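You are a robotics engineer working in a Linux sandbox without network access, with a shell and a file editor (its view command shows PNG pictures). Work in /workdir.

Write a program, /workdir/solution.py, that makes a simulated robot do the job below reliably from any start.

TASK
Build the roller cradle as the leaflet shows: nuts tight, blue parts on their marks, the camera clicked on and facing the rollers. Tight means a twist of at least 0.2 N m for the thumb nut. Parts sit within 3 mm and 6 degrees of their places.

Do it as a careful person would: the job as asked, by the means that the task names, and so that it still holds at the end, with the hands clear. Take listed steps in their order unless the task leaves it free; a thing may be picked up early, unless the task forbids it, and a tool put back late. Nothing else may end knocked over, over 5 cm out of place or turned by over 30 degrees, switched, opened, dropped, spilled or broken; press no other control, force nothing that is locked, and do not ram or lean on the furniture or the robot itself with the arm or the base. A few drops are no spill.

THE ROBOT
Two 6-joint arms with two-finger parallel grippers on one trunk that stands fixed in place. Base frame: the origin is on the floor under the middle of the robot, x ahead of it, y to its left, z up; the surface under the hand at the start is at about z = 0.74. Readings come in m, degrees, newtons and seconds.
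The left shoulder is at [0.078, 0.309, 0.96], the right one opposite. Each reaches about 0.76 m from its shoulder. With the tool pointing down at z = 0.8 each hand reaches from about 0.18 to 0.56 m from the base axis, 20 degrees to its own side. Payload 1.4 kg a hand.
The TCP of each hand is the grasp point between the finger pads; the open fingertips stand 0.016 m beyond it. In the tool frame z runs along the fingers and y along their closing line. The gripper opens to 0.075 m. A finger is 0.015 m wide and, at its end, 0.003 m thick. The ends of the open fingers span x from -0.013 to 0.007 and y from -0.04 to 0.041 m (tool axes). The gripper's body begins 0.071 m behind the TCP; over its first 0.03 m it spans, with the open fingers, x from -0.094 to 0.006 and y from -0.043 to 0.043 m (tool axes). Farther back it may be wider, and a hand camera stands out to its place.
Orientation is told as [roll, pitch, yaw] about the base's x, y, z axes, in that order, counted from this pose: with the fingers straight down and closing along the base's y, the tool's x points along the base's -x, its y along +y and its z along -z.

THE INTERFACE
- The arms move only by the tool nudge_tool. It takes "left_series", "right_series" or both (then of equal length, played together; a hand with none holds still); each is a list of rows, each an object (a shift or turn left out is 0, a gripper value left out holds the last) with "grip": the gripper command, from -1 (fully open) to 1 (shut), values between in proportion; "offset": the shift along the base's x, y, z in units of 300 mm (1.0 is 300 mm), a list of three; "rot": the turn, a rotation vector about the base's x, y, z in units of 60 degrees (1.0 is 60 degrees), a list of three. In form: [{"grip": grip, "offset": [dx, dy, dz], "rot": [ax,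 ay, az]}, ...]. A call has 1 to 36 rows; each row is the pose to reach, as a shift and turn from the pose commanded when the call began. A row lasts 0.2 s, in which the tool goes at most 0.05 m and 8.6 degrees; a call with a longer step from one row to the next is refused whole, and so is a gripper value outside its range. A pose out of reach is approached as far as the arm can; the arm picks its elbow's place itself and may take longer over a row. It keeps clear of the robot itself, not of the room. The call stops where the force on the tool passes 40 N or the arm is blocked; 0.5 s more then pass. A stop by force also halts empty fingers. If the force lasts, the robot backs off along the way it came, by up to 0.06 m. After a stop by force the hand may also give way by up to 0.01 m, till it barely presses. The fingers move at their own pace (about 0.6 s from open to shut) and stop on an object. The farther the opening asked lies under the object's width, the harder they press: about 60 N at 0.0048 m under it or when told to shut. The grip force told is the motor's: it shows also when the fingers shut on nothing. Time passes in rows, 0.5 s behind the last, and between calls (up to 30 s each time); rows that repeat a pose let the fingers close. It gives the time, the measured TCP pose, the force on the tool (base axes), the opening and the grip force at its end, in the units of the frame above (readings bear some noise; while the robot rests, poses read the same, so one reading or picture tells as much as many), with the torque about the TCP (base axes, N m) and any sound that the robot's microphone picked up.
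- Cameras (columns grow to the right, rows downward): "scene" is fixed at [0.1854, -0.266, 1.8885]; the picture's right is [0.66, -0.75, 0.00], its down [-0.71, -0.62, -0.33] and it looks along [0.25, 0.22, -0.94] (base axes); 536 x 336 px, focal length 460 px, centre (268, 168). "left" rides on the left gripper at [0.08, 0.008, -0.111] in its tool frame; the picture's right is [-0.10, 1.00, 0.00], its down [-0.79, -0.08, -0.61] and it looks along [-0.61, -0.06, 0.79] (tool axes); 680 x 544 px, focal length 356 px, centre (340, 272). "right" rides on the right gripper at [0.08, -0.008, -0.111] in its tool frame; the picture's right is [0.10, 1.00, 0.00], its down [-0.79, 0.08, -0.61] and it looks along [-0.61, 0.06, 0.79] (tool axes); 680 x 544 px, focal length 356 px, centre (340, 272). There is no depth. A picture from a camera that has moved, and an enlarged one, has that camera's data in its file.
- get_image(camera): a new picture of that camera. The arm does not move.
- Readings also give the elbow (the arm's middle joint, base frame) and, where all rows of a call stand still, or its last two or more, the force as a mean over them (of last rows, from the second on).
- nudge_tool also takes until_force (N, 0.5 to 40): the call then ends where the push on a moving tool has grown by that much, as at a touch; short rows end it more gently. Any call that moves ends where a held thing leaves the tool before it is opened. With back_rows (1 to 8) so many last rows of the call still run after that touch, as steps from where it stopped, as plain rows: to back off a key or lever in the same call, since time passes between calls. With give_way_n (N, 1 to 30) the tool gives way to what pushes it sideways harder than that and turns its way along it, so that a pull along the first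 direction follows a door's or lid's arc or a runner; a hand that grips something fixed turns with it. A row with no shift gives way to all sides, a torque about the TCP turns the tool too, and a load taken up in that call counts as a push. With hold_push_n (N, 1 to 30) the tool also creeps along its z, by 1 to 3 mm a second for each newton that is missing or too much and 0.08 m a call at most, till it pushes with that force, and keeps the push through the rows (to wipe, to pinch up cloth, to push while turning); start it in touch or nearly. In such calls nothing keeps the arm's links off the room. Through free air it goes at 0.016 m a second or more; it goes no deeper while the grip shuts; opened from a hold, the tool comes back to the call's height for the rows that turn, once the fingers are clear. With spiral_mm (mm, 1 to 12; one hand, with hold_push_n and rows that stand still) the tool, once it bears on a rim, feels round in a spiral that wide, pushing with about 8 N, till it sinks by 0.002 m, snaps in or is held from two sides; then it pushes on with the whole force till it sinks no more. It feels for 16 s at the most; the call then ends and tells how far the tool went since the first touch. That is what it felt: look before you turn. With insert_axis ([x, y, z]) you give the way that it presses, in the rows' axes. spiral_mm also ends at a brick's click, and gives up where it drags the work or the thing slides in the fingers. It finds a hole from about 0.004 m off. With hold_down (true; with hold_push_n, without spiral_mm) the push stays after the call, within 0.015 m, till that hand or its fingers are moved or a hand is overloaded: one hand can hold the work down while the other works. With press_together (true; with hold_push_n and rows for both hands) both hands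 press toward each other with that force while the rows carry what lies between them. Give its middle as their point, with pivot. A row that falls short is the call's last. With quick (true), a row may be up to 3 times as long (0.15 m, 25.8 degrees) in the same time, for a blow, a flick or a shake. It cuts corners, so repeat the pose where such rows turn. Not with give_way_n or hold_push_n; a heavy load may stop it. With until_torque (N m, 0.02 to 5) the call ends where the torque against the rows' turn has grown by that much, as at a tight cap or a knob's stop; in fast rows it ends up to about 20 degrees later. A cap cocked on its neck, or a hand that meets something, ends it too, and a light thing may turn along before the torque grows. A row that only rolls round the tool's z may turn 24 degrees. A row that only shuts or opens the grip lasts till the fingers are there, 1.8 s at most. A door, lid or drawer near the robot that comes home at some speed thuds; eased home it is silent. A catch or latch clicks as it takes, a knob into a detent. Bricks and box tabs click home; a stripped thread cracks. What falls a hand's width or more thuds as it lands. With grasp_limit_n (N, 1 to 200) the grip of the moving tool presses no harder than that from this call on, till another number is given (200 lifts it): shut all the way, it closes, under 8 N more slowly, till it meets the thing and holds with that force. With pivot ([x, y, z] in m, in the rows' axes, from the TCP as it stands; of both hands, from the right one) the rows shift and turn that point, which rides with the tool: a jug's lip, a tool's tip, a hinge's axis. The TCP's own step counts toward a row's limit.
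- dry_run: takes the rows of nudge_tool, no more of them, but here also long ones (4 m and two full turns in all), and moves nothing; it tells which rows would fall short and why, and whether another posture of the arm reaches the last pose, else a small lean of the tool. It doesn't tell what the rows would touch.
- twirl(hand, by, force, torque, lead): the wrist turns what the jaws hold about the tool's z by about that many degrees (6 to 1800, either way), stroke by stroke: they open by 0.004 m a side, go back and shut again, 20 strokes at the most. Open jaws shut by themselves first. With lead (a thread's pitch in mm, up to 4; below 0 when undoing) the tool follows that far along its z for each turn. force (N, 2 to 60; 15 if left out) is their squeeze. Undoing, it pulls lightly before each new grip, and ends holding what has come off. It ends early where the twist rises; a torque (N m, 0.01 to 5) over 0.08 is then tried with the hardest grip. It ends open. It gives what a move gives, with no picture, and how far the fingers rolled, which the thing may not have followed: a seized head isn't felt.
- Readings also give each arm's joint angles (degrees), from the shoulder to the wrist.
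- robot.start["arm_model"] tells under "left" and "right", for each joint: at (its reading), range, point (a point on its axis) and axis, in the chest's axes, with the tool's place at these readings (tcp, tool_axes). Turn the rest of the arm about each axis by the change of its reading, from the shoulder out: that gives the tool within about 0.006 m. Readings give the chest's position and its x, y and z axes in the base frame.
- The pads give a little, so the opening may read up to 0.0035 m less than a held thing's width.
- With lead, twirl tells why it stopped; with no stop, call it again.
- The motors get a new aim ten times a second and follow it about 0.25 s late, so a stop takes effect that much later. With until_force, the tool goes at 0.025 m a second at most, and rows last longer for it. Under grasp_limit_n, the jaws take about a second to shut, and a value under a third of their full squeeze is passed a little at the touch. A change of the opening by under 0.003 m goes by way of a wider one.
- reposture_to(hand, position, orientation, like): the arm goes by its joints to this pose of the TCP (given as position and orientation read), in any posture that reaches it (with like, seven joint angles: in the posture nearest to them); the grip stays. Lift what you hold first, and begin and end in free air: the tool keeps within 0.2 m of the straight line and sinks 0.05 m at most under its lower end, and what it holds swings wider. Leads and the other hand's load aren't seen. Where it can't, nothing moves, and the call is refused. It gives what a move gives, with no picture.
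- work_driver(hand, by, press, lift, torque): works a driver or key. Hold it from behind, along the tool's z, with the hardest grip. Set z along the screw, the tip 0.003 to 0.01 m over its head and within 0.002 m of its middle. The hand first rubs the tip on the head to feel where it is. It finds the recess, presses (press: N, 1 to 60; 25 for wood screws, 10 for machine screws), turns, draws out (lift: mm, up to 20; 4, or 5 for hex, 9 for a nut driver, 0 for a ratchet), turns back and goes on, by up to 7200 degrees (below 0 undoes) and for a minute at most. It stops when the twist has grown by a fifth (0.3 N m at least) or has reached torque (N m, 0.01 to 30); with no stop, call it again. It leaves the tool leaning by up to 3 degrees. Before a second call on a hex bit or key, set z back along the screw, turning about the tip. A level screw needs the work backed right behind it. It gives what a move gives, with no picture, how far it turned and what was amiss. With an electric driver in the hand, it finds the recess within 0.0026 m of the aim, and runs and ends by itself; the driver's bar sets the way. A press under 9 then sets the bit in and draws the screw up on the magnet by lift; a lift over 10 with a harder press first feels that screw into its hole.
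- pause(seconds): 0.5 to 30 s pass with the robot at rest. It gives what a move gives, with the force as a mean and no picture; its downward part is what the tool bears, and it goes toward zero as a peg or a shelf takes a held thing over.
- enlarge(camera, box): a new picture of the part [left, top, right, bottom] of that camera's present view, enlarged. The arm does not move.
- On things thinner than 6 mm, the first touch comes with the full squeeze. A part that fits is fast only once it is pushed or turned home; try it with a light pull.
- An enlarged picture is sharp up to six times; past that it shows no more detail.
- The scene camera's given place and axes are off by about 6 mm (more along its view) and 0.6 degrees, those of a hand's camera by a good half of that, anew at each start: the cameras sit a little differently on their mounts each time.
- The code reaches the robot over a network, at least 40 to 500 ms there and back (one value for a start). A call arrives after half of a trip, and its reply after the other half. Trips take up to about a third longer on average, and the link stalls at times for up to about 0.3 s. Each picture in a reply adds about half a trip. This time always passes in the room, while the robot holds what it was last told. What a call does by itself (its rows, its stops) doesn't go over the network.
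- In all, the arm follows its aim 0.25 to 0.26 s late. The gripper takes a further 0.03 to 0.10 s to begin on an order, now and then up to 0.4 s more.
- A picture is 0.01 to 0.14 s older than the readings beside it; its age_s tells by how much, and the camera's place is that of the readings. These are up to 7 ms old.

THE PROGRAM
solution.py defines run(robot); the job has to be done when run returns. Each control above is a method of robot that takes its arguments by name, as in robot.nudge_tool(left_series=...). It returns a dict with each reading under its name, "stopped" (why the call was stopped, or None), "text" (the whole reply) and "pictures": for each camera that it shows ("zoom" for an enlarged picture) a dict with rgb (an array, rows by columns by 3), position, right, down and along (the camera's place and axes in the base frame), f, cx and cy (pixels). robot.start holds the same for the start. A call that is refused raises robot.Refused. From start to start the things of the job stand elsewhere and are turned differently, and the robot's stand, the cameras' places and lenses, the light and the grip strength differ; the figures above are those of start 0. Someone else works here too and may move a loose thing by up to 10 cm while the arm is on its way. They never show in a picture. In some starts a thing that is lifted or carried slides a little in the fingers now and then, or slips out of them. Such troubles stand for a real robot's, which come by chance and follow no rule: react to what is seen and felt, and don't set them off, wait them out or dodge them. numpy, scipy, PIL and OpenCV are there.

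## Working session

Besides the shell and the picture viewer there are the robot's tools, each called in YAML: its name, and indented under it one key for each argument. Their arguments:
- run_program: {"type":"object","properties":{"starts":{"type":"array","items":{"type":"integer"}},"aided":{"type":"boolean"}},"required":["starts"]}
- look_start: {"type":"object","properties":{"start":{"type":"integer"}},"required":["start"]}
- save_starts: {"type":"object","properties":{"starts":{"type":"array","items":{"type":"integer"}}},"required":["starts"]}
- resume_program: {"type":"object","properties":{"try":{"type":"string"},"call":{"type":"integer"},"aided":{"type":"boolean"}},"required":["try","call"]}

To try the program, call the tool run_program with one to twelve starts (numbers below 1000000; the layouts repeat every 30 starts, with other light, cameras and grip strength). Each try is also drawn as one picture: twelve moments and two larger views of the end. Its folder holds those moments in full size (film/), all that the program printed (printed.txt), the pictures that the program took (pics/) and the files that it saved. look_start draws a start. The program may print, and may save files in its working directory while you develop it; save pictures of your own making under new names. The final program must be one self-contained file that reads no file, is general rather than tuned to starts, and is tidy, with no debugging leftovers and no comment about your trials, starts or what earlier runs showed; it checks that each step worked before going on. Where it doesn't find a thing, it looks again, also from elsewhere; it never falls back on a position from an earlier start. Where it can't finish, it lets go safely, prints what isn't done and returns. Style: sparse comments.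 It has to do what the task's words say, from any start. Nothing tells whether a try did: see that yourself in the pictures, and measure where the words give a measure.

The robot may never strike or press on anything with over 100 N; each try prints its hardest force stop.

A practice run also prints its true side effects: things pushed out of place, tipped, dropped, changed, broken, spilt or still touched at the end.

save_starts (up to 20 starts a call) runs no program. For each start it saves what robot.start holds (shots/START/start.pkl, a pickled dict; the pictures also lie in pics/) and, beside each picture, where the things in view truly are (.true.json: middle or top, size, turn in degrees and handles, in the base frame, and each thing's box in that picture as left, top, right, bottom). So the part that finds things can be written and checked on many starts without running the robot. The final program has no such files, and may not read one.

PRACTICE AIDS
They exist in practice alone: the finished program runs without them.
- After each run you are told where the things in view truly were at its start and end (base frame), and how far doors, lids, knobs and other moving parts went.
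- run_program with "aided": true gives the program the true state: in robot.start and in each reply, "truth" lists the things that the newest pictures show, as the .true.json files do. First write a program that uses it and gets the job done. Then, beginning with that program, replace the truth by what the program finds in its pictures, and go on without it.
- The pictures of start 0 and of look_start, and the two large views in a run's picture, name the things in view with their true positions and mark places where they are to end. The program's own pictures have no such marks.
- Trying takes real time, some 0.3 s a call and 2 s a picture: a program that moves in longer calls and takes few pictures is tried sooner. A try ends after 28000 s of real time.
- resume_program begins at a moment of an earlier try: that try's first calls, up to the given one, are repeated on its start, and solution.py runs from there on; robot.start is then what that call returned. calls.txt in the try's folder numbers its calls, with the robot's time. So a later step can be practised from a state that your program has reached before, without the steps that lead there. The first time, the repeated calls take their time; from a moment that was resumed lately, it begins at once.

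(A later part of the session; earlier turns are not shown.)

```bash
cd /workdir; cat src/a_geo.py src/g_things.py
```

```text
"""Builds the roller cradle: finds the parts by their shapes, plans the grasps and seats each part by sight and touch."""
import copy
import itertools
import math
from functools import cache, cached_property

import cv2
import numpy as np
from scipy.spatial import ConvexHull

MM = 0.001
DEG = math.pi / 180
TABLE_Z = 0.74
EX, EY, EZ = np.eye(3)


# ---------------------------------------------------------------- poses and pictures

def norm(v):
    return float(np.linalg.norm(v))


def unit(v):
    return v / np.maximum(np.linalg.norm(v, axis=-1, keepdims=True), 1e-12)


def wrap(a):
    return (a + math.pi) % (2 * math.pi) - math.pi


def rot(v):
    return cv2.Rodrigues(np.array(v, float))[0]


def rotvec(R):
    v = np.array([R[2, 1] - R[1, 2], R[0, 2] - R[2, 0], R[1, 0] - R[0, 1]]) / 2
    s, c = norm(v), (R[0, 0] + R[1, 1] + R[2, 2] - 1) / 2
    if c < -0.99:
        return cv2.Rodrigues(np.array(R[:3, :3]))[0].ravel()
    return v * (math.atan2(s, c) / s) if s > 1e-12 else v


def pose(p=(0, 0, 0), R=None):
    T = np.eye(4)
    T[:3, 3] = p
    if R is not None:
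        T[:3, :3] = R
    return T


def inv(T):
    return pose(-T[:3, 3] @ T[:3, :3], T[:3, :3].T)


def apply(T, points):
    return np.asarray(points) @ T[:3, :3].T + T[:3, 3]


def shifted(T, d):
    return pose(T[:3, 3] + d, T[:3, :3])


def turned(T, v, about=None):
    about = T[:3, 3] if about is None else about
    R = rot(v)
    return pose(about + R @ (T[:3, 3] - about), R @ T[:3, :3])


def difference(A, B):
    """Shift and rotation vector that take pose B to pose A."""
    return np.concatenate([A[:3, 3] - B[:3, 3], rotvec(A[:3, :3] @ B[:3, :3].T)])


def moved(T, d):
    return pose(T[:3, 3] + d[:3], rot(d[3:]) @ T[:3, :3])


def standing(x, y, z, yaw):
    return pose((x, y, z), rot(EZ * yaw))


def heading(v):
    return math.atan2(v[1], v[0])


def ramp(x, zero, one):
    return np.clip((x - zero) / (one - zero), 0, 1)


class View:
    """A picture with the pose T of its camera (right, down, along)."""

    def __init__(self, picture):
        u, _, vt = np.linalg.svd(np.array([picture['right'], picture['down'], picture['along']], float).T)
        self.T = pose(picture['position'], u @ vt)
        self.f = float(picture['f'])
        self.c = np.array([picture['cx'], picture['cy']], float) - 0.5
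        self.rgb = np.asarray(picture['rgb'])

    def project(self, points):
        p = (np.asarray(points) - self.T[:3, 3]) @ self.T[:3, :3]
        return p[..., :2] / np.maximum(p[..., 2:], 1e-3) * self.f + self.c

    def rays(self, pixels):
        d = (np.asarray(pixels, float) - self.c) / self.f
        return d @ self.T[:3, :2].T + self.T[:3, 2]

    def at_height(self, pixels, z):
        d = self.rays(pixels)
        return self.T[:3, 3] + d * ((z - self.T[2, 3]) / np.minimum(d[..., 2:], -1e-3))

    def shows(self, points, border=0):
        uv = self.project(points)
        return ((uv >= border) & (uv < np.array(self.rgb.shape[1::-1]) - border)).all(-1)

    @cached_property
    def tones(self):
        level = max(float(np.percentile(self.rgb[::8, ::8], 80)), 1)
        return cv2.GaussianBlur(np.sqrt(self.rgb.astype(np.float32) / level + 0.03), (0, 0), 0.7)

    @cached_property
    def colours(self):
        """How much each pixel looks like each material, judged against the table's wood."""
        r, g, b = np.log(cv2.GaussianBlur(self.rgb, (0, 0), 0.8).astype(np.float32) + 6).transpose(2, 0, 1)
        wood = (r - g > 0.08) & (r - g < 0.58) & (g - b > 0.4)
        r0, g0, b0 = [float(np.median(c[wood][::7])) for c in (r, g, b)] if wood.mean() > 0.01 else (5.1, 4.8, 4.1)
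        grey, light = 1 - (r - b) / (r0 - b0), np.exp(r - r0)
        red, blue = ramp(r - g - r0 + g0, 0.25, 0.42), ramp(grey, 1.15, 1.4)
        black = ramp(light - 0.3 * ramp(grey, 0.2, 0.7), 0.36, 0.24) * (1 - blue) * (1 - red)
        plain = (1 - blue) * (1 - red) * (1 - black)
        pale = plain * ramp(grey, 0.09, 0.17) * ramp(grey, 0.45, 0.35) * ramp(light, 0.7, 0.9)
        wood = plain * ramp(np.abs(grey), 0.2, 0.1) * ramp(np.abs(r - g - r0 + g0), 0.12, 0.06)
        return np.dstack([wood, pale, black, plain * ramp(grey, 0.2, 0.5), blue, red])

    def cut(self, point, reach, size):
        """A square view of `size` pixels that reaches so far to each side of the point."""
        half = int(min(reach * self.f / max((point - self.T[:3, 3]) @ self.T[:3, 2], 0.05), 700)) + 2
        corner = np.round(self.project(point)).astype(int) - half
        columns, rows = (np.clip(c + np.arange(2 * half), 0, n - 1) for c, n in zip(corner, self.rgb.shape[1::-1]))
        part = copy.copy(self)
        for name in ('rgb', 'tones', 'colours'):
            layers = getattr(self, name)[rows][:, columns]
            setattr(part, name, np.dstack([cv2.resize(layers[..., k:k + 3], (size, size), interpolation=cv2.INTER_AREA)
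                                           for k in range(0, layers.shape[2], 3)]))
        part.f, part.c = self.f * size / (2 * half), (self.c - corner + 0.5) * size / (2 * half) - 0.5
        return part


# ---------------------------------------------------------------- the kinds of things and the leaflet's plan

PAD, TIP = np.array([-2, 0, 8]) * MM, np.array([2, 0, 11.5]) * MM
OPEN = 75 * MM
THREAD, LEAD = 7.2 * MM, 1.25 * MM / (2 * math.pi)
LIGHT_GRIP, WIDE_GRIP = 24.2 * MM, 39 * MM
TIGHT = 0.6  # N m at the motors; their friction takes up to 0.2 of it
DOWN = np.diag([-1.0, 1, -1])


class Kind:
    """pinches: (middle of the pads, closing axis, width, cost); the shape repeats `turns` times about z, `rolls` about x."""

    def __init__(self, name, shape, count=1, turns=1, rolls=1, pinches=()):
        self.name, self.shape, self.count, self.pinches = name, shape, count, pinches
        self.colour = shape.solids[0].colour
        self.twins = np.array([turned(standing(0, 0, 0, 2 * math.pi * i / turns), EX * 2 * math.pi * k / rolls, shape.centre)
                               for i in range(turns) for k in range(rolls)])
        self.axle = EZ * (turns > 4) + EX * (rolls > 4)
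        self.weight = sum(s.hull.volume * (20e3 if s.colour == METAL else 10e3) for s in shape.solids)
        self.looks, self.reliefs = {}, {}

    @cached_property
    def rests(self):
        """Poses in which it lies still on a level floor, the upright one first."""
        solids, corners, hull = self.shape.solids, self.shape.corners, self.shape.outer.hull
        middle = np.average([s.centre for s in solids], 0, [s.hull.volume for s in solids])
        found = []
        for down in [-EZ] + list(hull.equations[:, :3]) * bool(self.pinches):
            tipped = unit(circle(-EZ, 2, 0.1)) @ self.lying(down)[:3, :3]
            steady = ((corners - middle) @ tipped.T).max(0).min() > ((corners - middle) @ down).max() - 0.02 * MM
            if not found or steady and all((self.twins[:, :3, :3] @ down @ -T[2, :3]).max() < 0.93 for T in found):
                found.append(self.lying(down))
        return found

    @cached_property
    def props(self):
        """Poses in which it leans on something."""
        found = list(self.rests)
        for down in unit(np.random.default_rng(0).normal(size=(300 * bool(self.pinches), 3))):
            if all((self.twins[:, :3, :3] @ down @ -T[2, :3]).max() < (0.98 if self.axle.any() else 0.87) for T in found):
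                found.append(self.lying(down))
        return found[len(self.rests):]

    def lying(self, down):
        axis = np.cross(down, -EZ)
        R = rot((unit(axis) if norm(axis) > 1e-6 else EX) * math.acos(np.clip(-down[2], -1, 1)))
        return pose(np.append(-(R @ self.shape.centre)[:2], (self.shape.corners @ down).max()), R)

    @cached_property
    def grasps(self):
        """Tool poses in the thing's frame, with their widths and costs."""
        found = []
        for middle, axis, width, cost in self.pinches:
            for y, pad in itertools.product((axis, -axis), (PAD, TIP)):
                z = -EZ if abs(y[2]) < 0.5 else EX
                for lean in range(-40, 61, 10) if self.axle @ axis else [*range(-180, 180, 5), -58, -53, 53, 58]:
                    R = rot(y * -lean * DEG) @ np.array([np.cross(y, z), y, z]).T
                    found.append((pose(np.array(middle) * MM - R @ pad, R), width * MM, cost + 1.5 * (pad is TIP)))
        found = [g for g in found if self.shape.distance(apply(g[0], finger_points(g[1]))).min() > -0.4 * MM]
        return [np.array(c) for c in zip(*found)]

    def repeats(self, rest):
        return (self.twins[:, :3, :3] @ rest[2, :3] @ rest[2, :3] > 0.999).sum()

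    def relief(self, T):
        """The thing's own relief as it lies, and the transform from the base frame into that relief."""
        level = T[:3, 0] if abs(T[2, 0]) < 0.7 else T[:3, 1]
        centred = inv(standing(T[0, 3], T[1, 3], T[2, 3] - 1, heading(level)))
        key = tuple(np.round(T[2, :3] * 30))
        if key not in self.reliefs:
            self.reliefs[key] = Relief([(self.shape, centred @ T)])
        return self.reliefs[key], centred

    def nearest_twin(self, T, like):
        twins = T @ self.twins
        T = twins[np.argmax((twins[:, :3, :3] * like[:3, :3]).sum((1, 2)))]
        axle = T[:3, :3] @ self.axle
        return turned(T, axle * (axle @ difference(like, T)[3:]))

    def look(self, way):
        """Edges and skin that are seen from about this direction of the thing's frame."""
        key = tuple(np.round(unit(way) * 5).astype(int))
        if key not in self.looks:
            shape, eye = self.shape, self.shape.centre + unit(way) * 8 * self.shape.radius
            i, outline = shape.facing(np.eye(4), eye)
            weight = shape.length[i] * np.where(outline | (shape.kind[i] == Shape.HOLE), 1, 0.3)
            i = i[np.searchsorted(np.cumsum(weight), (np.arange(140) + 0.5) / 140 * weight.sum())]
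            i = i[~shape.hides(np.eye(4), eye, shape.points[i] + unit(shape.n1[i] + shape.n2[i]) * 0.1 * MM)]
            self.looks[key] = (shape.points[i], shape.tangents[i], *shape.skin_in_sight(np.eye(4), eye))
        return self.looks[key]


def cloud(solids, step):
    return np.vstack([np.vstack([s.corners, s.skin(step * MM)[0]]) for s in solids])


FINGERTIP = cloud(FINGERS[1].solids[:1], 4)


def finger_points(gap, points=FINGERTIP):
    return np.vstack([(points + EY * gap / 2) * (1, s, 1) for s in (-1, 1)])


PLATE = Kind('plate', plate_shape(), turns=2)
LEAFLET = Kind('leaflet', leaflet_shape())
BOARD = Kind('board', board_shape(), turns=4)
RACK = Kind('rack', rack_shape(), turns=2)
SLOTS = [pose((0, y * MM, 30.3 * MM)) for y in (-75, -25, 25, 75)]
FULL_RACK = Kind('rack', Shape(RACK.shape.solids + [lathe(T[:3, 3] / MM, 0, [(-7, 18), (7, 18)], RED) for T in SLOTS], step=4), turns=2)
BRACKET = Kind('bracket', bracket_shape(), 4, pinches=[
    ((0, -17.95, 27), EY, 4.1, 0), ((0, -17.95, 24), EX, 50, 0.6), ((0, -17.95, 33), EX, 50, 2),
    ((-19, -17.95, 34), EY, 4.1, 4), ((19, -17.95, 34), EY, 4.1, 4)])
NUT = Kind('thumb nut', nut_shape(), 4, 24, pinches=[((0, 0, 46), EY, 26.2, 0), ((0, 0, 24), EY, 13.9, 2)])
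RAIL = Kind('rail', rail_shape(), 1, 2, 4, [((x, 0, 12), EY, 20, (x / 30) ** 2) for x in range(-60, 61, 20)])
SADDLE = Kind('saddle', saddle_shape(), 2, 2, pinches=[
    ((0, 0, 38), EX, 25, 0), ((0, 0, 46), EX, 25, 2), ((0, 0, 11), EY, 36, 2), ((0, 28, 40), EX, 25, 4), ((10.5, 0, 42), EY, 70, 5)])
ROLLER = Kind('roller', roller_shape(), 4, 2, 24, [((0, 0, 17.5), EX, 15, 0.3), ((0, 0, 3), EY, 36, 0)])
STOP = Kind('end stop', stop_shape(), pinches=[
    ((-5, 0, 78), EY, 35.7, 0), ((-2.7, 0, 83), EX, 18.2, 0), ((-5, 0, 50), EY, 35.7, 0.5), ((-5, 0, 45), EX, 13.6, 1)])
POST = Kind('camera post', post_shape(), 1, 2, pinches=[
    ((0, 0, z), axis, 17.8, (72 - z) / 50) for axis in (EX, EY) for z in (72, 48)])
CAMERA = Kind('camera', camera_shape(), pinches=[
    ((0, 0, 16), EY, 43.5, 0), ((4.5, 0, 16), EX, 34.7, 0.6), *(((s * 6, 0, 23), EY, 43.5, 4) for s in (-1, 1)),
    *(((0, s * 16, 23), EX, 25.6, 4) for s in (-1, 1))])
PARTS = [RAIL, SADDLE, STOP, POST, ROLLER, CAMERA, NUT, BRACKET]
RIDERS = [SADDLE, STOP, POST, ROLLER, CAMERA]


class Thing:
    """doubt: how far (mm) it may be from T; level: it lies plainly on its floor; built: it is in its place."""

    def __init__(self, kind, T, score=1.0, level=True):
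        self.kind, self.shape, self.T, self.score, self.level = kind, kind.shape, T, score, level
        self.doubt, self.built = 7.0, False

    @property
    def centre(self):
        return apply(self.T, self.shape.centre)

    @property
    def body(self):
        return self.shape, self.T


class Place:
    """Where a part belongs (mm, degrees) on its base, and how far above that its holes or slots begin to engage."""

    def __init__(self, kind, x, y, z, yaw, entries, base=None):
        self.kind, self.base, self.thing, self.tried, self.slides = kind, base, None, False, 0
        self.local, self.entries = standing(x * MM, y * MM, z * MM, yaw * DEG), np.array(entries) * MM

    def mark(self, plate):
        return (self.base.mark(plate) if self.base else plate.T) @ self.local

    def goal(self, plate):
        """The place on its base as that truly stands."""
        base = self.base
        return base.kind.nearest_twin(base.thing.T, base.mark(plate)) @ self.local if base and base.thing else self.mark(plate)

    def holds(self, thing, plate):
        """Blue parts may still be slid along the rail, and nuts turned down."""
        T = inv(self.kind.nearest_twin(self.goal(plate), thing.T)) @ thing.T
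        offset = (apply(T, thing.shape.centre) - thing.shape.centre) * (self.kind.colour != BLUE, 1, 0.25 if self.kind is NUT else 1)
        return norm(offset) < (4.5 if self.base or thing.built else 3) * MM and norm(difference(T, np.eye(4))[3:]) < 20 * DEG

    def fill(self, thing):
        thing.built, thing.level, thing.doubt, self.thing = True, True, 0.7, thing


def leaflet_steps():
    corners = [(a, b) for b in (1, -1) for a in (-1, 1)]
    saddles = [Place(SADDLE, x, 0, 0.5, 0, [19.5]) for x in (-42, 42)]
    post = Place(POST, 138, 0, 0.5, 0, [19.5])
    return [[Place(BRACKET, a * 95, b * 30.4, 0, 90 - 90 * b, [17, 9]) for a, b in corners],
            [Place(NUT, a * 108, b * 36.4, 4.1, 0, [13]) for a, b in corners],
            [Place(RAIL, 0, 0, 0, 0, [40, 13])],
            saddles,
            [Place(ROLLER, 0, b * 23.1, 48.4, 0, [23.4, 8], saddle) for saddle in saddles for b in (1, -1)],
            [Place(STOP, -138, 0, 0.5, 0, [19.5]), post],
            [Place(CAMERA, 0, 0, 88, 180, [8], post)]]
```

```bash
cd /workdir; cat src/k_plan.py src/l_eyes.py
```

```text
# ---------------------------------------------------------------- planning grasps and ways

# room beside each open finger, further margin (mm), cost
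ROOMINESS = [(3.5, 0, 2.5), (5, 2, 0.8), (8, 5, 0)]
REGRASP = 3.5


def lean_of(T):
    return np.arctan2(-T[..., 2, 0], -T[..., 2, 2])


def strain(arm, poses, least_bend=20):
    """The cost of holding the tool at these poses; infinite if out of reach or against the robot's deck."""
    q, room = arm.cal.room(poses)
    cost = 2 * ramp(room, 12 * DEG, 3 * DEG) + 14 * ramp(q[:, 2], 58 * DEG, 20 * DEG) ** 2 + 2 * ramp(np.abs(q[:, 4]), 45 * DEG, 80 * DEG)
    ok = (room > 3 * DEG) & (q[:, 2] > least_bend * DEG) & (q[:, 2] < 160 * DEG) & (np.abs(q[:, 0]) < 95 * DEG)
    near = ok & (poses[:, 0, 3] < 0.42)
    hand = hand_points(arm.side, q[near], HAND_CORNERS)
    ok[near] = ~((DECK.distance(hand) < 0.01) | (np.linalg.norm((hand - ARM_BASE[arm.side])[..., :2], axis=-1) < 0.07)).any(1)
    cost[near] += 5 * (DECK.distance(hand_points(arm.side, q[near], LINE_OF_SIGHT)) < 0.015).any(1)
    return np.where(ok, cost, np.inf)


class Stance:
    """A thing at one pose, and what each of its grasps costs there for each arm.

    twist: the fingers come at it askew and turn it as they shut; sweep: through so many twins it is to be turned on.
    """

    def __init__(self, arms, kind, T, relief, lift=0.0, twist=0, sweep=0, grasps=None):
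        self.kind, self.T = kind, T
        self.grasps, self.widths, costs = grasps or kind.grasps
        self.poses = poses = (T @ kind.twins)[:, None] @ self.grasps
        if twist:
            pads = poses[..., :3, :3] @ TIP
            poses[..., :3, :3] = rot(EZ * twist) @ poses[..., :3, :3]
            poses[..., :3, 3] += pads - poses[..., :3, :3] @ TIP
            costs = costs + np.where(self.widths < 26 * MM, abs(twist) / (5 * DEG), np.inf)
        twin, grasp = np.nonzero((np.abs(poses[..., 2, 1]) < 0.26) & (np.abs(lean_of(poses) - 8 * DEG) < 66 * DEG))
        poses = poses[twin, grasp]
        cost = (np.array([np.max([strain(arm, pose(EZ * h) @ poses, 26 if lift else 20) for h in {0, lift}], 0) for arm in arms])
                + ((lean_of(poses) - 15 * DEG) / (35 * DEG)) ** 2 + 8 * np.abs(poses[:, 2, 1]) + costs[grasp] / 2)
        tightness, opening = np.full(len(poses), np.inf), np.zeros(len(poses))
        own, centred = kind.relief(T)
        for width in np.unique(self.widths):
            i = np.flatnonzero((self.widths[grasp] == width) & np.isfinite(cost).any(0))
            width = (width + 0.04 * abs(math.sin(twist))) / math.cos(twist)
            i = i[own.spares(centred @ poses[i], HAND_POINTS, 5)]
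            for spare, extra, penalty in ROOMINESS:
                gap = min(width + 2 * spare * MM, OPEN)
                i = i[relief.admits(poses[i], gap, extra) & relief.spares(poses[i], finger_points(width), 1, 1.5 + 0.4 * extra)]
                passing = i[own.spares(centred @ poses[i], finger_points(max(gap - extra * MM, width + 7 * MM)), 1)]
                tightness[passing], opening[passing] = penalty, gap
        self.table = np.full((len(arms),) + self.poses.shape[:2], np.inf)
        self.table[:, twin, grasp] = cost + tightness
        self.table = np.max([np.roll(self.table, k, 1) for k in range(sweep + 1)], axis=0)
        self.openings = np.zeros(self.poses.shape[:2])
        self.openings[twin, grasp] = opening
        self.costs = self.table.min(1)

    def chosen(self, a, g):
        """The thing's pose as this arm's grasp takes it, the tool's pose and the opening of the fingers."""
        twin = self.table[a, :, g].argmin()
        return self.T @ self.kind.twins[twin], self.poses[twin, g], self.openings[twin, g]


class Carry:
    """One taking up and setting down."""

    def __init__(self, arms, source, target):
        total = source.costs + target.costs
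        a, g = np.unravel_index(total.argmin(), total.shape)
        self.arm, self.cost, self.end = arms[a], total[a, g], target.T
        self.grasp, self.width = source.grasps[g], source.widths[g]
        self.start, tool, self.opening = source.chosen(a, g)
        self.approach = inv(self.start) @ tool


def free_spots(world, relief, count=9):
    free = world.table & (relief.under(GRID, 4) < TABLE_Z + MM) & cv2.morphologyEx(world.bare, cv2.MORPH_CLOSE, np.ones((21, 21)))
    room = cv2.distanceTransform(free, cv2.DIST_L2, 5) * CELL
    merit = np.minimum(room, 0.075) - 0.03 * np.abs(GRID[..., 1]) - 0.1 * np.abs(GRID[..., 0] - 0.38)
    merit[(room < 0.04) | (GRID[..., 0] > 0.56) | (np.abs(GRID[..., 1]) > 0.52) | (cv2.erode(world.table, np.ones((45, 45))) == 0)] = -1
    spots = []
    while len(spots) < count and merit.max() > 0:
        spots.append(GRID[np.unravel_index(merit.argmax(), merit.shape)])
        merit[np.linalg.norm(GRID - spots[-1], axis=-1) < 0.09] = -1
    return spots


def stopovers(world, arms, kind, relief, rests, grasps=None):
    """Stances on free places of the table."""
    stances = []
    for spot, rest in itertools.product(free_spots(world, relief), rests):
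        for yaw in np.arange(0, 360 / kind.repeats(rest) - 1, 30) * DEG:
            T = standing(*spot, yaw) @ rest
            skin = apply(T, kind.shape.skin[0])
            if relief.under(skin, 12).max() < TABLE_Z + MM and world.table[cell_of(skin)].all():
                stances.append(Stance(arms, kind, T, relief, 0.02, grasps=grasps))
    return stances


def source_stance(arms, thing, relief):
    stances = [Stance(arms, thing.kind, thing.T, relief)]
    if stances[0].costs.min() > 4 and thing.kind not in (ROLLER, NUT):
        stances += [Stance(arms, thing.kind, thing.T, relief, twist=a * DEG) for a in (-36, -24, -12, 12, 24, 36)]
    return min(stances, key=lambda s: s.costs.min())


def target_stance(arms, place, goal, relief, grasps=None):
    stance = Stance(arms, place.kind, goal, relief, place.entries[0] + 0.008, sweep=5 * (place.kind is NUT), grasps=grasps)
    stance.costs *= 3 if place.kind is NUT else 1.5
    return stance


def plan_carry(world, arms, thing, place=None, goal=None):
    """The next carry on the cheapest way to the place; with no place, one that takes the thing out of the way."""
    kind, relief = thing.kind, Relief(world.bodies(thing))
    source = source_stance(arms, thing, relief)
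    rests = kind.rests[:1] if (thing.T @ kind.twins)[:, 2, 2].max() > 0.9 else kind.rests
    if place is None:
        stops = stopovers(world, arms, kind, Relief(world.bodies()), rests)
        carries = [Carry(arms, source, stop) for stop in stops if norm(stop.T[:3, 3] - thing.centre) > 0.12]
        return min((c for c in carries if np.isfinite(c.cost)), key=lambda c: c.cost, default=None)
    target = target_stance(arms, place, goal, relief)
    best = Carry(arms, source, target)
    regrasp = REGRASP * (3 if kind is ROLLER else 1)
    stops = stopovers(world, arms, kind, relief, rests) if best.cost > source.costs.min() + target.costs.min() + regrasp else []
    if stops:
        costs, onward = np.array([s.costs for s in stops]), target.costs
        for _ in range(3):
            remaining = (costs + onward).min((1, 2)) + regrasp
            onward = np.minimum(onward, (costs + remaining[:, None, None]).min(0))
        if kind is NUT and thing.T[2, 2] < -0.9:
            # The hand can't lay it quite flat from its head; it settles as the fingers open.
            stops = [Stance(arms, kind, turned(s.T, np.cross(EZ, s.T[:3, 2]) * 20 * DEG, apply(s.T, EZ * 0.05)), relief, 0.02) for s in stops]
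        totals = np.array([(s.costs + source.costs).min() for s in stops]) + remaining
        if totals.min() < best.cost:
            best = Carry(arms, source, stops[totals.argmin()])
    return best if np.isfinite(best.cost) else None


def plan_strokes(arms, relief, seat):
    """The arm and grasp that turn a knob farthest, where a stroke begins, and how far it goes."""
    plans = []
    for arm, lean in itertools.product(arms, range(-10, 60, 5)):
        R = rot(EY * -lean * DEG) @ DOWN
        x, _, z = (FINGERTIP @ R.T).T
        low = x[z < z.min() + 4 * MM]
        grasp = pose((-(low.min() + low.max()) / 2, 0, 43 * MM - z.min()), R)
        starts = np.array([standing(*seat[:3, 3], heading(ARM_BASE[arm.side] - seat[:3, 3]) + a * DEG) for a in range(0, 360, 5)])
        poses = starts @ grasp
        ok = (np.maximum(strain(arm, poses), strain(arm, pose(EZ * 0.012) @ poses)) < 1.2) & relief.admits(poses, 0.04, 3)
        for a, b in np.flatnonzero(np.diff(np.pad(ok, 1))).reshape(-1, 2):
            plans.append((min(b - a, 43) * 10 - 2 * abs(lean) - 30 * arm.parked, arm, grasp, starts[b - 1], (b - a - 1) * 5 * DEG))
    if max((p[-1] for p in plans), default=0) < 30 * DEG:
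        raise Trouble('there is no room to turn the thumb nut')
    return max(plans, key=lambda p: p[0])[1:]


def easiest_stretch(arm, seat, grasp, span):
    """The part of a stroke in which the joints' friction hides the knob's torque least."""
    angles = np.arange(0, span + DEG, 5 * DEG)
    rubbing = np.abs(np.diff([arm.joints(turned(seat, -EZ * a) @ grasp) for a in angles], axis=0)) @ (STIFFNESS * FRICTION)
    steps = min(len(rubbing), 16)
    return angles[np.convolve(rubbing, np.ones(steps), 'valid').argmin()], angles[steps]


def plan_way(arm, relief, goal, opening):
    """Joint angles of a way to the goal that keeps the hand and its load off everything."""
    load = apply(arm.hold, np.vstack([arm.held.shape.skin[0], arm.held.shape.corners])) if arm.held else np.array([PAD])
    outline = np.vstack([load, HAND_POINTS, finger_points(arm.gap)])
    ends = np.array([apply(arm.cal.tool(q), load[::9]) for q in (arm.q, goal)])

    @cache
    def clear(a, b):
        n = int(np.abs(np.subtract(b, a) * (1, 1, 1, 0.5, 0.5, 0.3)).max() / (1.5 * DEG)) + 2
        poses = np.array([arm.cal.tool(q) for q in np.linspace(a, b, n)])
        away = np.array([np.linalg.norm(apply(T, load[::9]) - ends, axis=2).max(1).min() for T in poses])
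        for near, far, extra in ((0.01, 0.04, 0), (0.04, 0.09, 5), (0.09, 9, 17)):
            some = poses[(away > near) & (away <= far)]
            if (any(DECK.distance(apply(inv(arm.cal.base) @ T, outline)).min() < (3 + extra) * MM for T in some)
                    or not all(relief.admits(some, gap, extra).all() for gap in {arm.gap, opening or arm.gap})
                    or arm.held and not relief.spares(some, load, 3 + extra).all()):
                return False
        return True

    def lifted(q, k):
        up = q - np.array([0, 9, 0, 0, 0, 0]) * k * DEG
        folded = up + np.array([0, -6, 9, 0, 0, 0]) * k * DEG * ramp(q[2], 110 * DEG, 60 * DEG)
        return [np.clip(v, *(LIMITS.T * 0.97)) for v in (q + (up - q) / max(k, 1), folded)][max(2 - k, 0):]

    asides = [moved(arm.tool, np.array([x, 0, 0, 0, 0, a * DEG])) for x in (0.035, 0.01) for a in (0, -15, 15, -28, 28)]
    starts = [[arm.q]] + [[arm.q, arm.cal.joints(T)] for T in asides if arm.cal.room(T)[1] > 2 * DEG]
    far = norm((ends[1] - ends[0]).mean(0)) > 0.05
    up, down = ((1, 2, 0, 3, 4) if far and end[:, 2].min() < TABLE_Z + 0.13 else range(5) for end in ends)
    for start, i, k in sorted(itertools.product(starts, range(5), range(5)), key=lambda c: 4 * len(c[0]) + c[1] + c[2]):
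        way = start + lifted(start[-1], up[i]) + lifted(goal, down[k])[::-1] + [goal]
        if all(clear(tuple(a), tuple(b)) for a, b in zip(way, way[1:])):
            return way
    raise Trouble('no free way for the hand')


def plan_view(arm, relief, point, distance, roll=0):
    """Joint angles from which the hand's camera looks steeply down on the point, clear of the fingers."""
    sight = arm.cal.mount[:3, 3] + distance * rot(EY * -21 * DEG)[:, 2]
    out = heading(point - ARM_BASE[arm.side])
    turns = [rot(EZ * out) @ rot(EY * -tip * DEG) @ rot(EZ * yaw * DEG) @ rot(EY * back * DEG) @ DOWN
             for tip in range(0, 61, 6) for yaw in range(-100, 101, 20) for back in (0, 15)]
    poses = np.array([pose(point - R @ sight, R) for R in turns])
    cost = (strain(arm, poses) + 5 * (poses[:, 2, :3] @ unit(sight - arm.cal.mount[:3, 3]))
            + np.abs(arm.cal.room(poses)[0][:, 5] - roll * DEG) / (40 * DEG))
    cost[~relief.admits(poses, OPEN, 17)] = np.inf
    return arm.cal.joints(poses[cost.argmin()]) if np.isfinite(cost.min()) else None


# ---------------------------------------------------------------- looking

class Eyes:
    """Keeps the world and the arms' calibration in step with the pictures."""

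    def __init__(self, robot):
        self.robot, self.world = robot, World()
        self.arms = [Arm(robot, 'left'), Arm(robot, 'right')]
        self.plate, self.surveyed, self.recent = None, False, []

    def travel(self, arm, q, opening=None):
        for other in self.arms:
            if other is not arm and q is not arm.home:
                self.park(other)
        if arm.parked:
            arm.anchor()
        way = plan_way(arm, Relief(self.world.bodies(arm.held)), q, opening)
        arm.glide(np.vstack([arm.eased(a, b) for a, b in zip(way, way[1:])]), opening)

    def park(self, arm):
        if not arm.parked:
            self.travel(arm, arm.home)

    def scene_view(self):
        """The scene camera's picture, pieced together from enlargements."""
        view = View(self.robot.get_image(camera='scene')['pictures']['scene'])
        size = np.array(view.rgb.shape[1::-1])
        k = int(np.clip(math.ceil(1000 * norm(view.T[:3, 3] - (0.5, 0, TABLE_Z)) / view.f), 2, 4))
        tiles, counts = np.unique(view.project(GRID[16:310:7, 30:-50:9]).reshape(-1, 2) * k // size, axis=0, return_counts=True)
        view.rgb = cv2.resize(view.rgb, None, fx=k, fy=k, interpolation=cv2.INTER_CUBIC)
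        for tile in tiles[(counts > 8) & (tiles >= 0).all(1) & (tiles < k).all(1)].astype(int):
            left, top, right, bottom = box = np.concatenate([tile * size, (tile + 1) * size])
            sharp = np.asarray(self.robot.enlarge(camera='scene', box=(box / k).tolist())['pictures']['zoom']['rgb'])
            coarse = view.rgb[top:bottom, left:right]
            coarse[:] = np.minimum(cv2.resize(sharp, size) * coarse.mean((0, 1)) / sharp.mean((0, 1)), 255)
        view.f, view.c = view.f * k, (view.c + 0.5) * k - 0.5
        return view

    def robot_bodies(self, looking=None):
        bodies = [body for arm in self.arms if arm is not looking for body in arm.bodies()]
        if looking:
            bodies += finger_bodies(looking.tool, looking.gap) + [(PALM, looking.tool), (DECK, looking.cal.base)]
        return bodies

    def blockers(self, arm, *but):
        if arm and arm.held:
            arm.held.T = arm.carried
        return self.robot_bodies(arm) + [t.body for t in self.world.things if t not in but and t.kind not in (PLATE, BOARD)]

    def see_fingers(self, arm, view):
        cal, tool = arm.cal, arm.tool
        H = np.eye(cal.x.size)[6 * cal.CAMERA:6 * cal.CAMERA + 6]
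        B = -lever(-view.T[:3, 3]) @ np.kron(np.eye(2), tool[:3, :3]) @ cal.doubt(H)
        fit = Fit(view, finger_bodies(tool, arm.gap), [(B, (0, 1)), (freedom(tool[:3, 3], 0.5, 0.3), (0, 1))], [(PALM, tool)])
        if fit.search().refine().support.min() > 0.4:
            cal.learn(H, fit.x[:6], fit.cov[:6, :6])
            view.T = arm.tool @ cal.mount
        return fit

    def see(self, arm, view, things, least=0.5):
        """Fits the things and the camera's pose together; gives the first one's score, or None if it is hidden."""
        first, blockers = things[0], self.blockers(arm, *things)
        bodies = [(t.shape, self.world.settled(t)) for t in things]
        if colour_match(view, *bodies[0], blockers)[1] < (0.08 if first is self.plate else 0.2):
            return None
        freedoms = [(loose_freedom(*body, t.doubt, t.level), [k]) for k, (t, body) in enumerate(zip(things, bodies)) if t.doubt]
        freedoms += [(slide(self.plate.T[:3, 0] * 2.5), [k]) for k, t in enumerate(things) if t.built and t.kind in RIDERS]
        if arm:
            H = arm.cal.sensitivity(*arm.state)
            freedoms.append((-lever(-arm.tool[:3, 3]) @ arm.cal.doubt(H), range(len(things))))
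        fit = best_fit(view, bodies, freedoms, blockers)
        score = fit.support[0] * ramp(colour_match(view, first.shape, fit.poses()[0], blockers)[0], 0.2, 0.55)
        if score > least:
            if arm:
                arm.cal.learn(H, fit.x[-6:], fit.cov[-6:, -6:])
                before, view.T = view.T, arm.tool @ arm.cal.mount
            for thing, T, support in zip(things, fit.poses(), fit.support):
                if thing.doubt and support > least:
                    thing.T = view.T @ inv(before) @ T if arm else T
        return score

    def see_hold(self, arm, view):
        """Finds how the held thing sits in the fingers."""
        tool, thing, blockers = arm.tool, arm.held, self.blockers(arm, arm.held)
        if not arm.holding:
            raise Trouble(f'the {thing.kind.name} has slipped')
        fits, sinking = [], unit(tool[:3, 1] * tool[2, 1] - EZ) * MM
        for k, drop in ((1, 0), (3, 0), (3, 8), (3, 16), (3, 24), (3, 32)):
            B = freedom(apply(tool, PAD), np.array([1.5 * k, 0.6, 1.5 * k]), np.array([1.2, 3.5 * k, 1.2]), tool)
            fits.append(best_fit(view, [(thing.shape, shifted(arm.carried, sinking * drop))], [(B, [0])], blockers))
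            if fits[-1].support[0] > 0.7 + 0.1 * (k > 1):
                break
        fit = fits[np.argmax([f.support[0] - 0.02 * n for n, f in enumerate(fits)])]
        if fit.support[0] < 0.4:
            raise Trouble(f'the {thing.kind.name} is not seen in the fingers')
        arm.hold = inv(tool) @ thing.kind.nearest_twin(fit.poses()[0], arm.carried)

    def look(self, arm, point=None, zoom=1):
        view = arm.picture(point, zoom)
        built = [t for t in self.world.things if t.built and t is not arm.held and view.shows(t.centre)
                 and (t.kind not in RIDERS or norm(t.centre - view.T[:3, 3]) < 0.25)]
        self.see(arm, view, [self.plate] + built)
        for thing in built:
            if thing.kind.colour == BLUE:
                self.see(arm, view, [thing], 0.7)
        if arm.held:
            self.see_hold(arm, view)
        return view

    def review(self, arm, view, things):
        """Corrects these things by the picture, and forgets those that are plainly not there."""
        for thing in things:
            near = not arm or norm(thing.centre - view.T[:3, 3]) < 0.42
            if near and colour_match(view, *thing.body, self.blockers(arm, thing))[1] > 0.5:
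                score = self.see(arm, view, [thing], 0.6 if arm else 0.5) or 0
                if score > 0.6 and arm:
                    thing.doubt, thing.score = min(thing.doubt, 3), max(thing.score, score)
                elif score < 0.4 and thing.kind.pinches and (arm and thing.score < 0.7 or bare_at(view, thing)):
                    self.world.things.remove(thing)

    def scan(self, arm, view):
        """Goes over all that a hand's picture shows."""
        world = self.world
        self.review(arm, view, [t for t in world.things if not t.built and t.kind not in (PLATE, LEAFLET)])
        finder = Finder(world, view, self.robot_bodies(arm), self.recent)
        self.recent = self.recent[-2:] + [(view, finder.robot)]
        finder.find([BOARD], 0.08, 0.012, 0.55, 2)
        finder.find_parts(0.62)
        finder.find_on_plate(0.65)
        world.unchecked *= 1 - sample(finder.unexplained, view.project(GRID)) * view.shows(GRID, 50) * (
            np.linalg.norm(GRID - view.T[:3, 3], axis=-1) < 0.42)

    def look_at(self, point, distance=0.28, roll=0):
        """Brings the nearer hand's camera over the point; gives that arm, or None."""
        for arm in sorted(self.arms, key=lambda a: norm(point - ARM_BASE[a.side]) + 0.1 * norm(point - a.tool[:3, 3])):
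            q = plan_view(arm, Relief(self.world.bodies()), point, distance, roll)
            if q is not None:
                self.travel(arm, q, OPEN)
                return arm

    def scan_at(self, point, distance=0.28):
        arm = self.look_at(point, distance)
        if arm:
            self.scan(arm, self.look(arm))
        self.world.unchecked[np.linalg.norm((GRID - point) * FLAT, axis=-1) < 0.06] = 0

    def hunt(self, point):
        """Looks at a place from several sides, as long as parts lack."""
        for aside in ((0, 0, 0), (0, 0.1, 0), (0, -0.1, 0), (-0.08, 0, 0)):
            self.scan_at(point + aside, 0.26)
            if not self.world.lacking(PARTS) and all(t.doubt <= 3 for t in self.world.things if norm(t.centre - point) < 0.05):
                break

    def calibrate(self, arm):
        for x, distance, roll in ((60, 0.3, 0), (0, 0.26, 70), (110, 0.24, -70), (60, 0.22, 20)):
            point = apply(self.plate.T, -EX * arm.sign * x * MM)
            q = plan_view(arm, Relief(self.world.bodies()), point, distance, roll * arm.sign)
            if q is not None:
                self.travel(arm, q, 0.05)
                view = arm.picture()
                self.see_fingers(arm, view)
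                if (self.see(arm, view, [self.plate]) or 0) > 0.5 and self.lettering(view, 1) > 3 * self.lettering(view, -1) + 0.01:
                    self.plate.T = self.plate.T @ PLATE.twins[1]
                if roll == 20:
                    self.scan(arm, view)

    def lettering(self, view, side):
        """How much print runs along that side of the plate; the names of its marks belong on the -y side."""
        band = apply(self.plate.T, np.array(list(itertools.product(range(-160, 160), side * np.arange(49, 59), [0]))) * MM)
        ink = cv2.morphologyEx(view.tones[..., 2], cv2.MORPH_TOPHAT, np.ones((5, 5)))
        return (sample(ink, view.project(band)) * view.shows(band)).mean()

    def find_plate(self, view):
        world = self.world
        Finder(world, view, self.robot_bodies()).find_furniture()
        Finder(world, view, []).find_furniture()
        for arm in self.arms:
            if world.lacking([PLATE, LEAFLET]):
                self.travel(arm, LOOKOUT * (-arm.sign, 1, 1, 1, 1, 1), OPEN)
                Finder(world, arm.picture(), self.robot_bodies(arm)).find_furniture()
                self.park(arm)
        if world.lacking([PLATE]):
            raise Trouble('the plate is not found')
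        self.plate = world.all(PLATE)[0]
        T = PLATE.nearest_twin(self.plate.T, standing(0, 0, 0, -math.pi / 2))
        self.plate.T, self.plate.doubt = standing(*T[:2, 3], PLATE_TOP, heading(T[:, 0])), 0

    def overview(self):
        for arm in self.arms:
            self.park(arm)
        world, view = self.world, self.scene_view()
        if self.plate is None:
            self.find_plate(view)
        for thing in [t for t in world.things if t.kind.pinches and not t.built and bare_at(view, t)]:
            world.things.remove(thing)
        finder = Finder(world, view, self.robot_bodies())
        finder.find_parts(Finder.GOOD)
        finder.find_parts()
        known = Finder(world, view, []).unexplained
        world.unchecked = cv2.erode(np.where(view.shows(GRID), sample(known * (1 - view.colours[..., WOOD]), view.project(GRID)), 1), None)

    def search(self, kinds):
        """Looks closely at what is only roughly known and, while one of these kinds lacks, at what is not yet seen."""
        world, tried = self.world, []
        likely = (REACH < 0.77) & (GRID[..., 0] > 0.19) & (np.abs(GRID[..., 1]) < 0.62)
        for _ in range(24):
            hand = max(self.arms, key=lambda a: norm(a.q - a.home)).tool[:3, 3]
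            rough = [t for t in world.things if t.doubt > 3 and t.kind is not LEAFLET and t not in tried]
            unseen = world.unchecked * likely * (0.3 + world.table) * (Relief(world.bodies()).under(GRID, 4) < PLATE_TOP + MM)
            unseen = cv2.GaussianBlur(unseen, (0, 0), 12)
            if rough:
                tried.append(min(rough, key=lambda t: norm(t.centre - hand)))
                self.scan_at(np.mean([t.centre for t in rough if norm(t.centre - tried[-1].centre) < 0.17], axis=0))
                if tried[-1].doubt > 3 and tried[-1].kind.pinches:
                    world.things = [t for t in world.things if t is not tried[-1]]
                    self.hunt(tried[-1].centre)
            elif world.lacking(kinds) and unseen.max() > 0.02:
                self.scan_at(GRID[np.unravel_index(unseen.argmax(), unseen.shape)])
            else:
                return

    def survey(self):
        self.overview()
        for arm in self.arms:
            self.calibrate(arm)
        self.surveyed = True
        self.search(PARTS)
```

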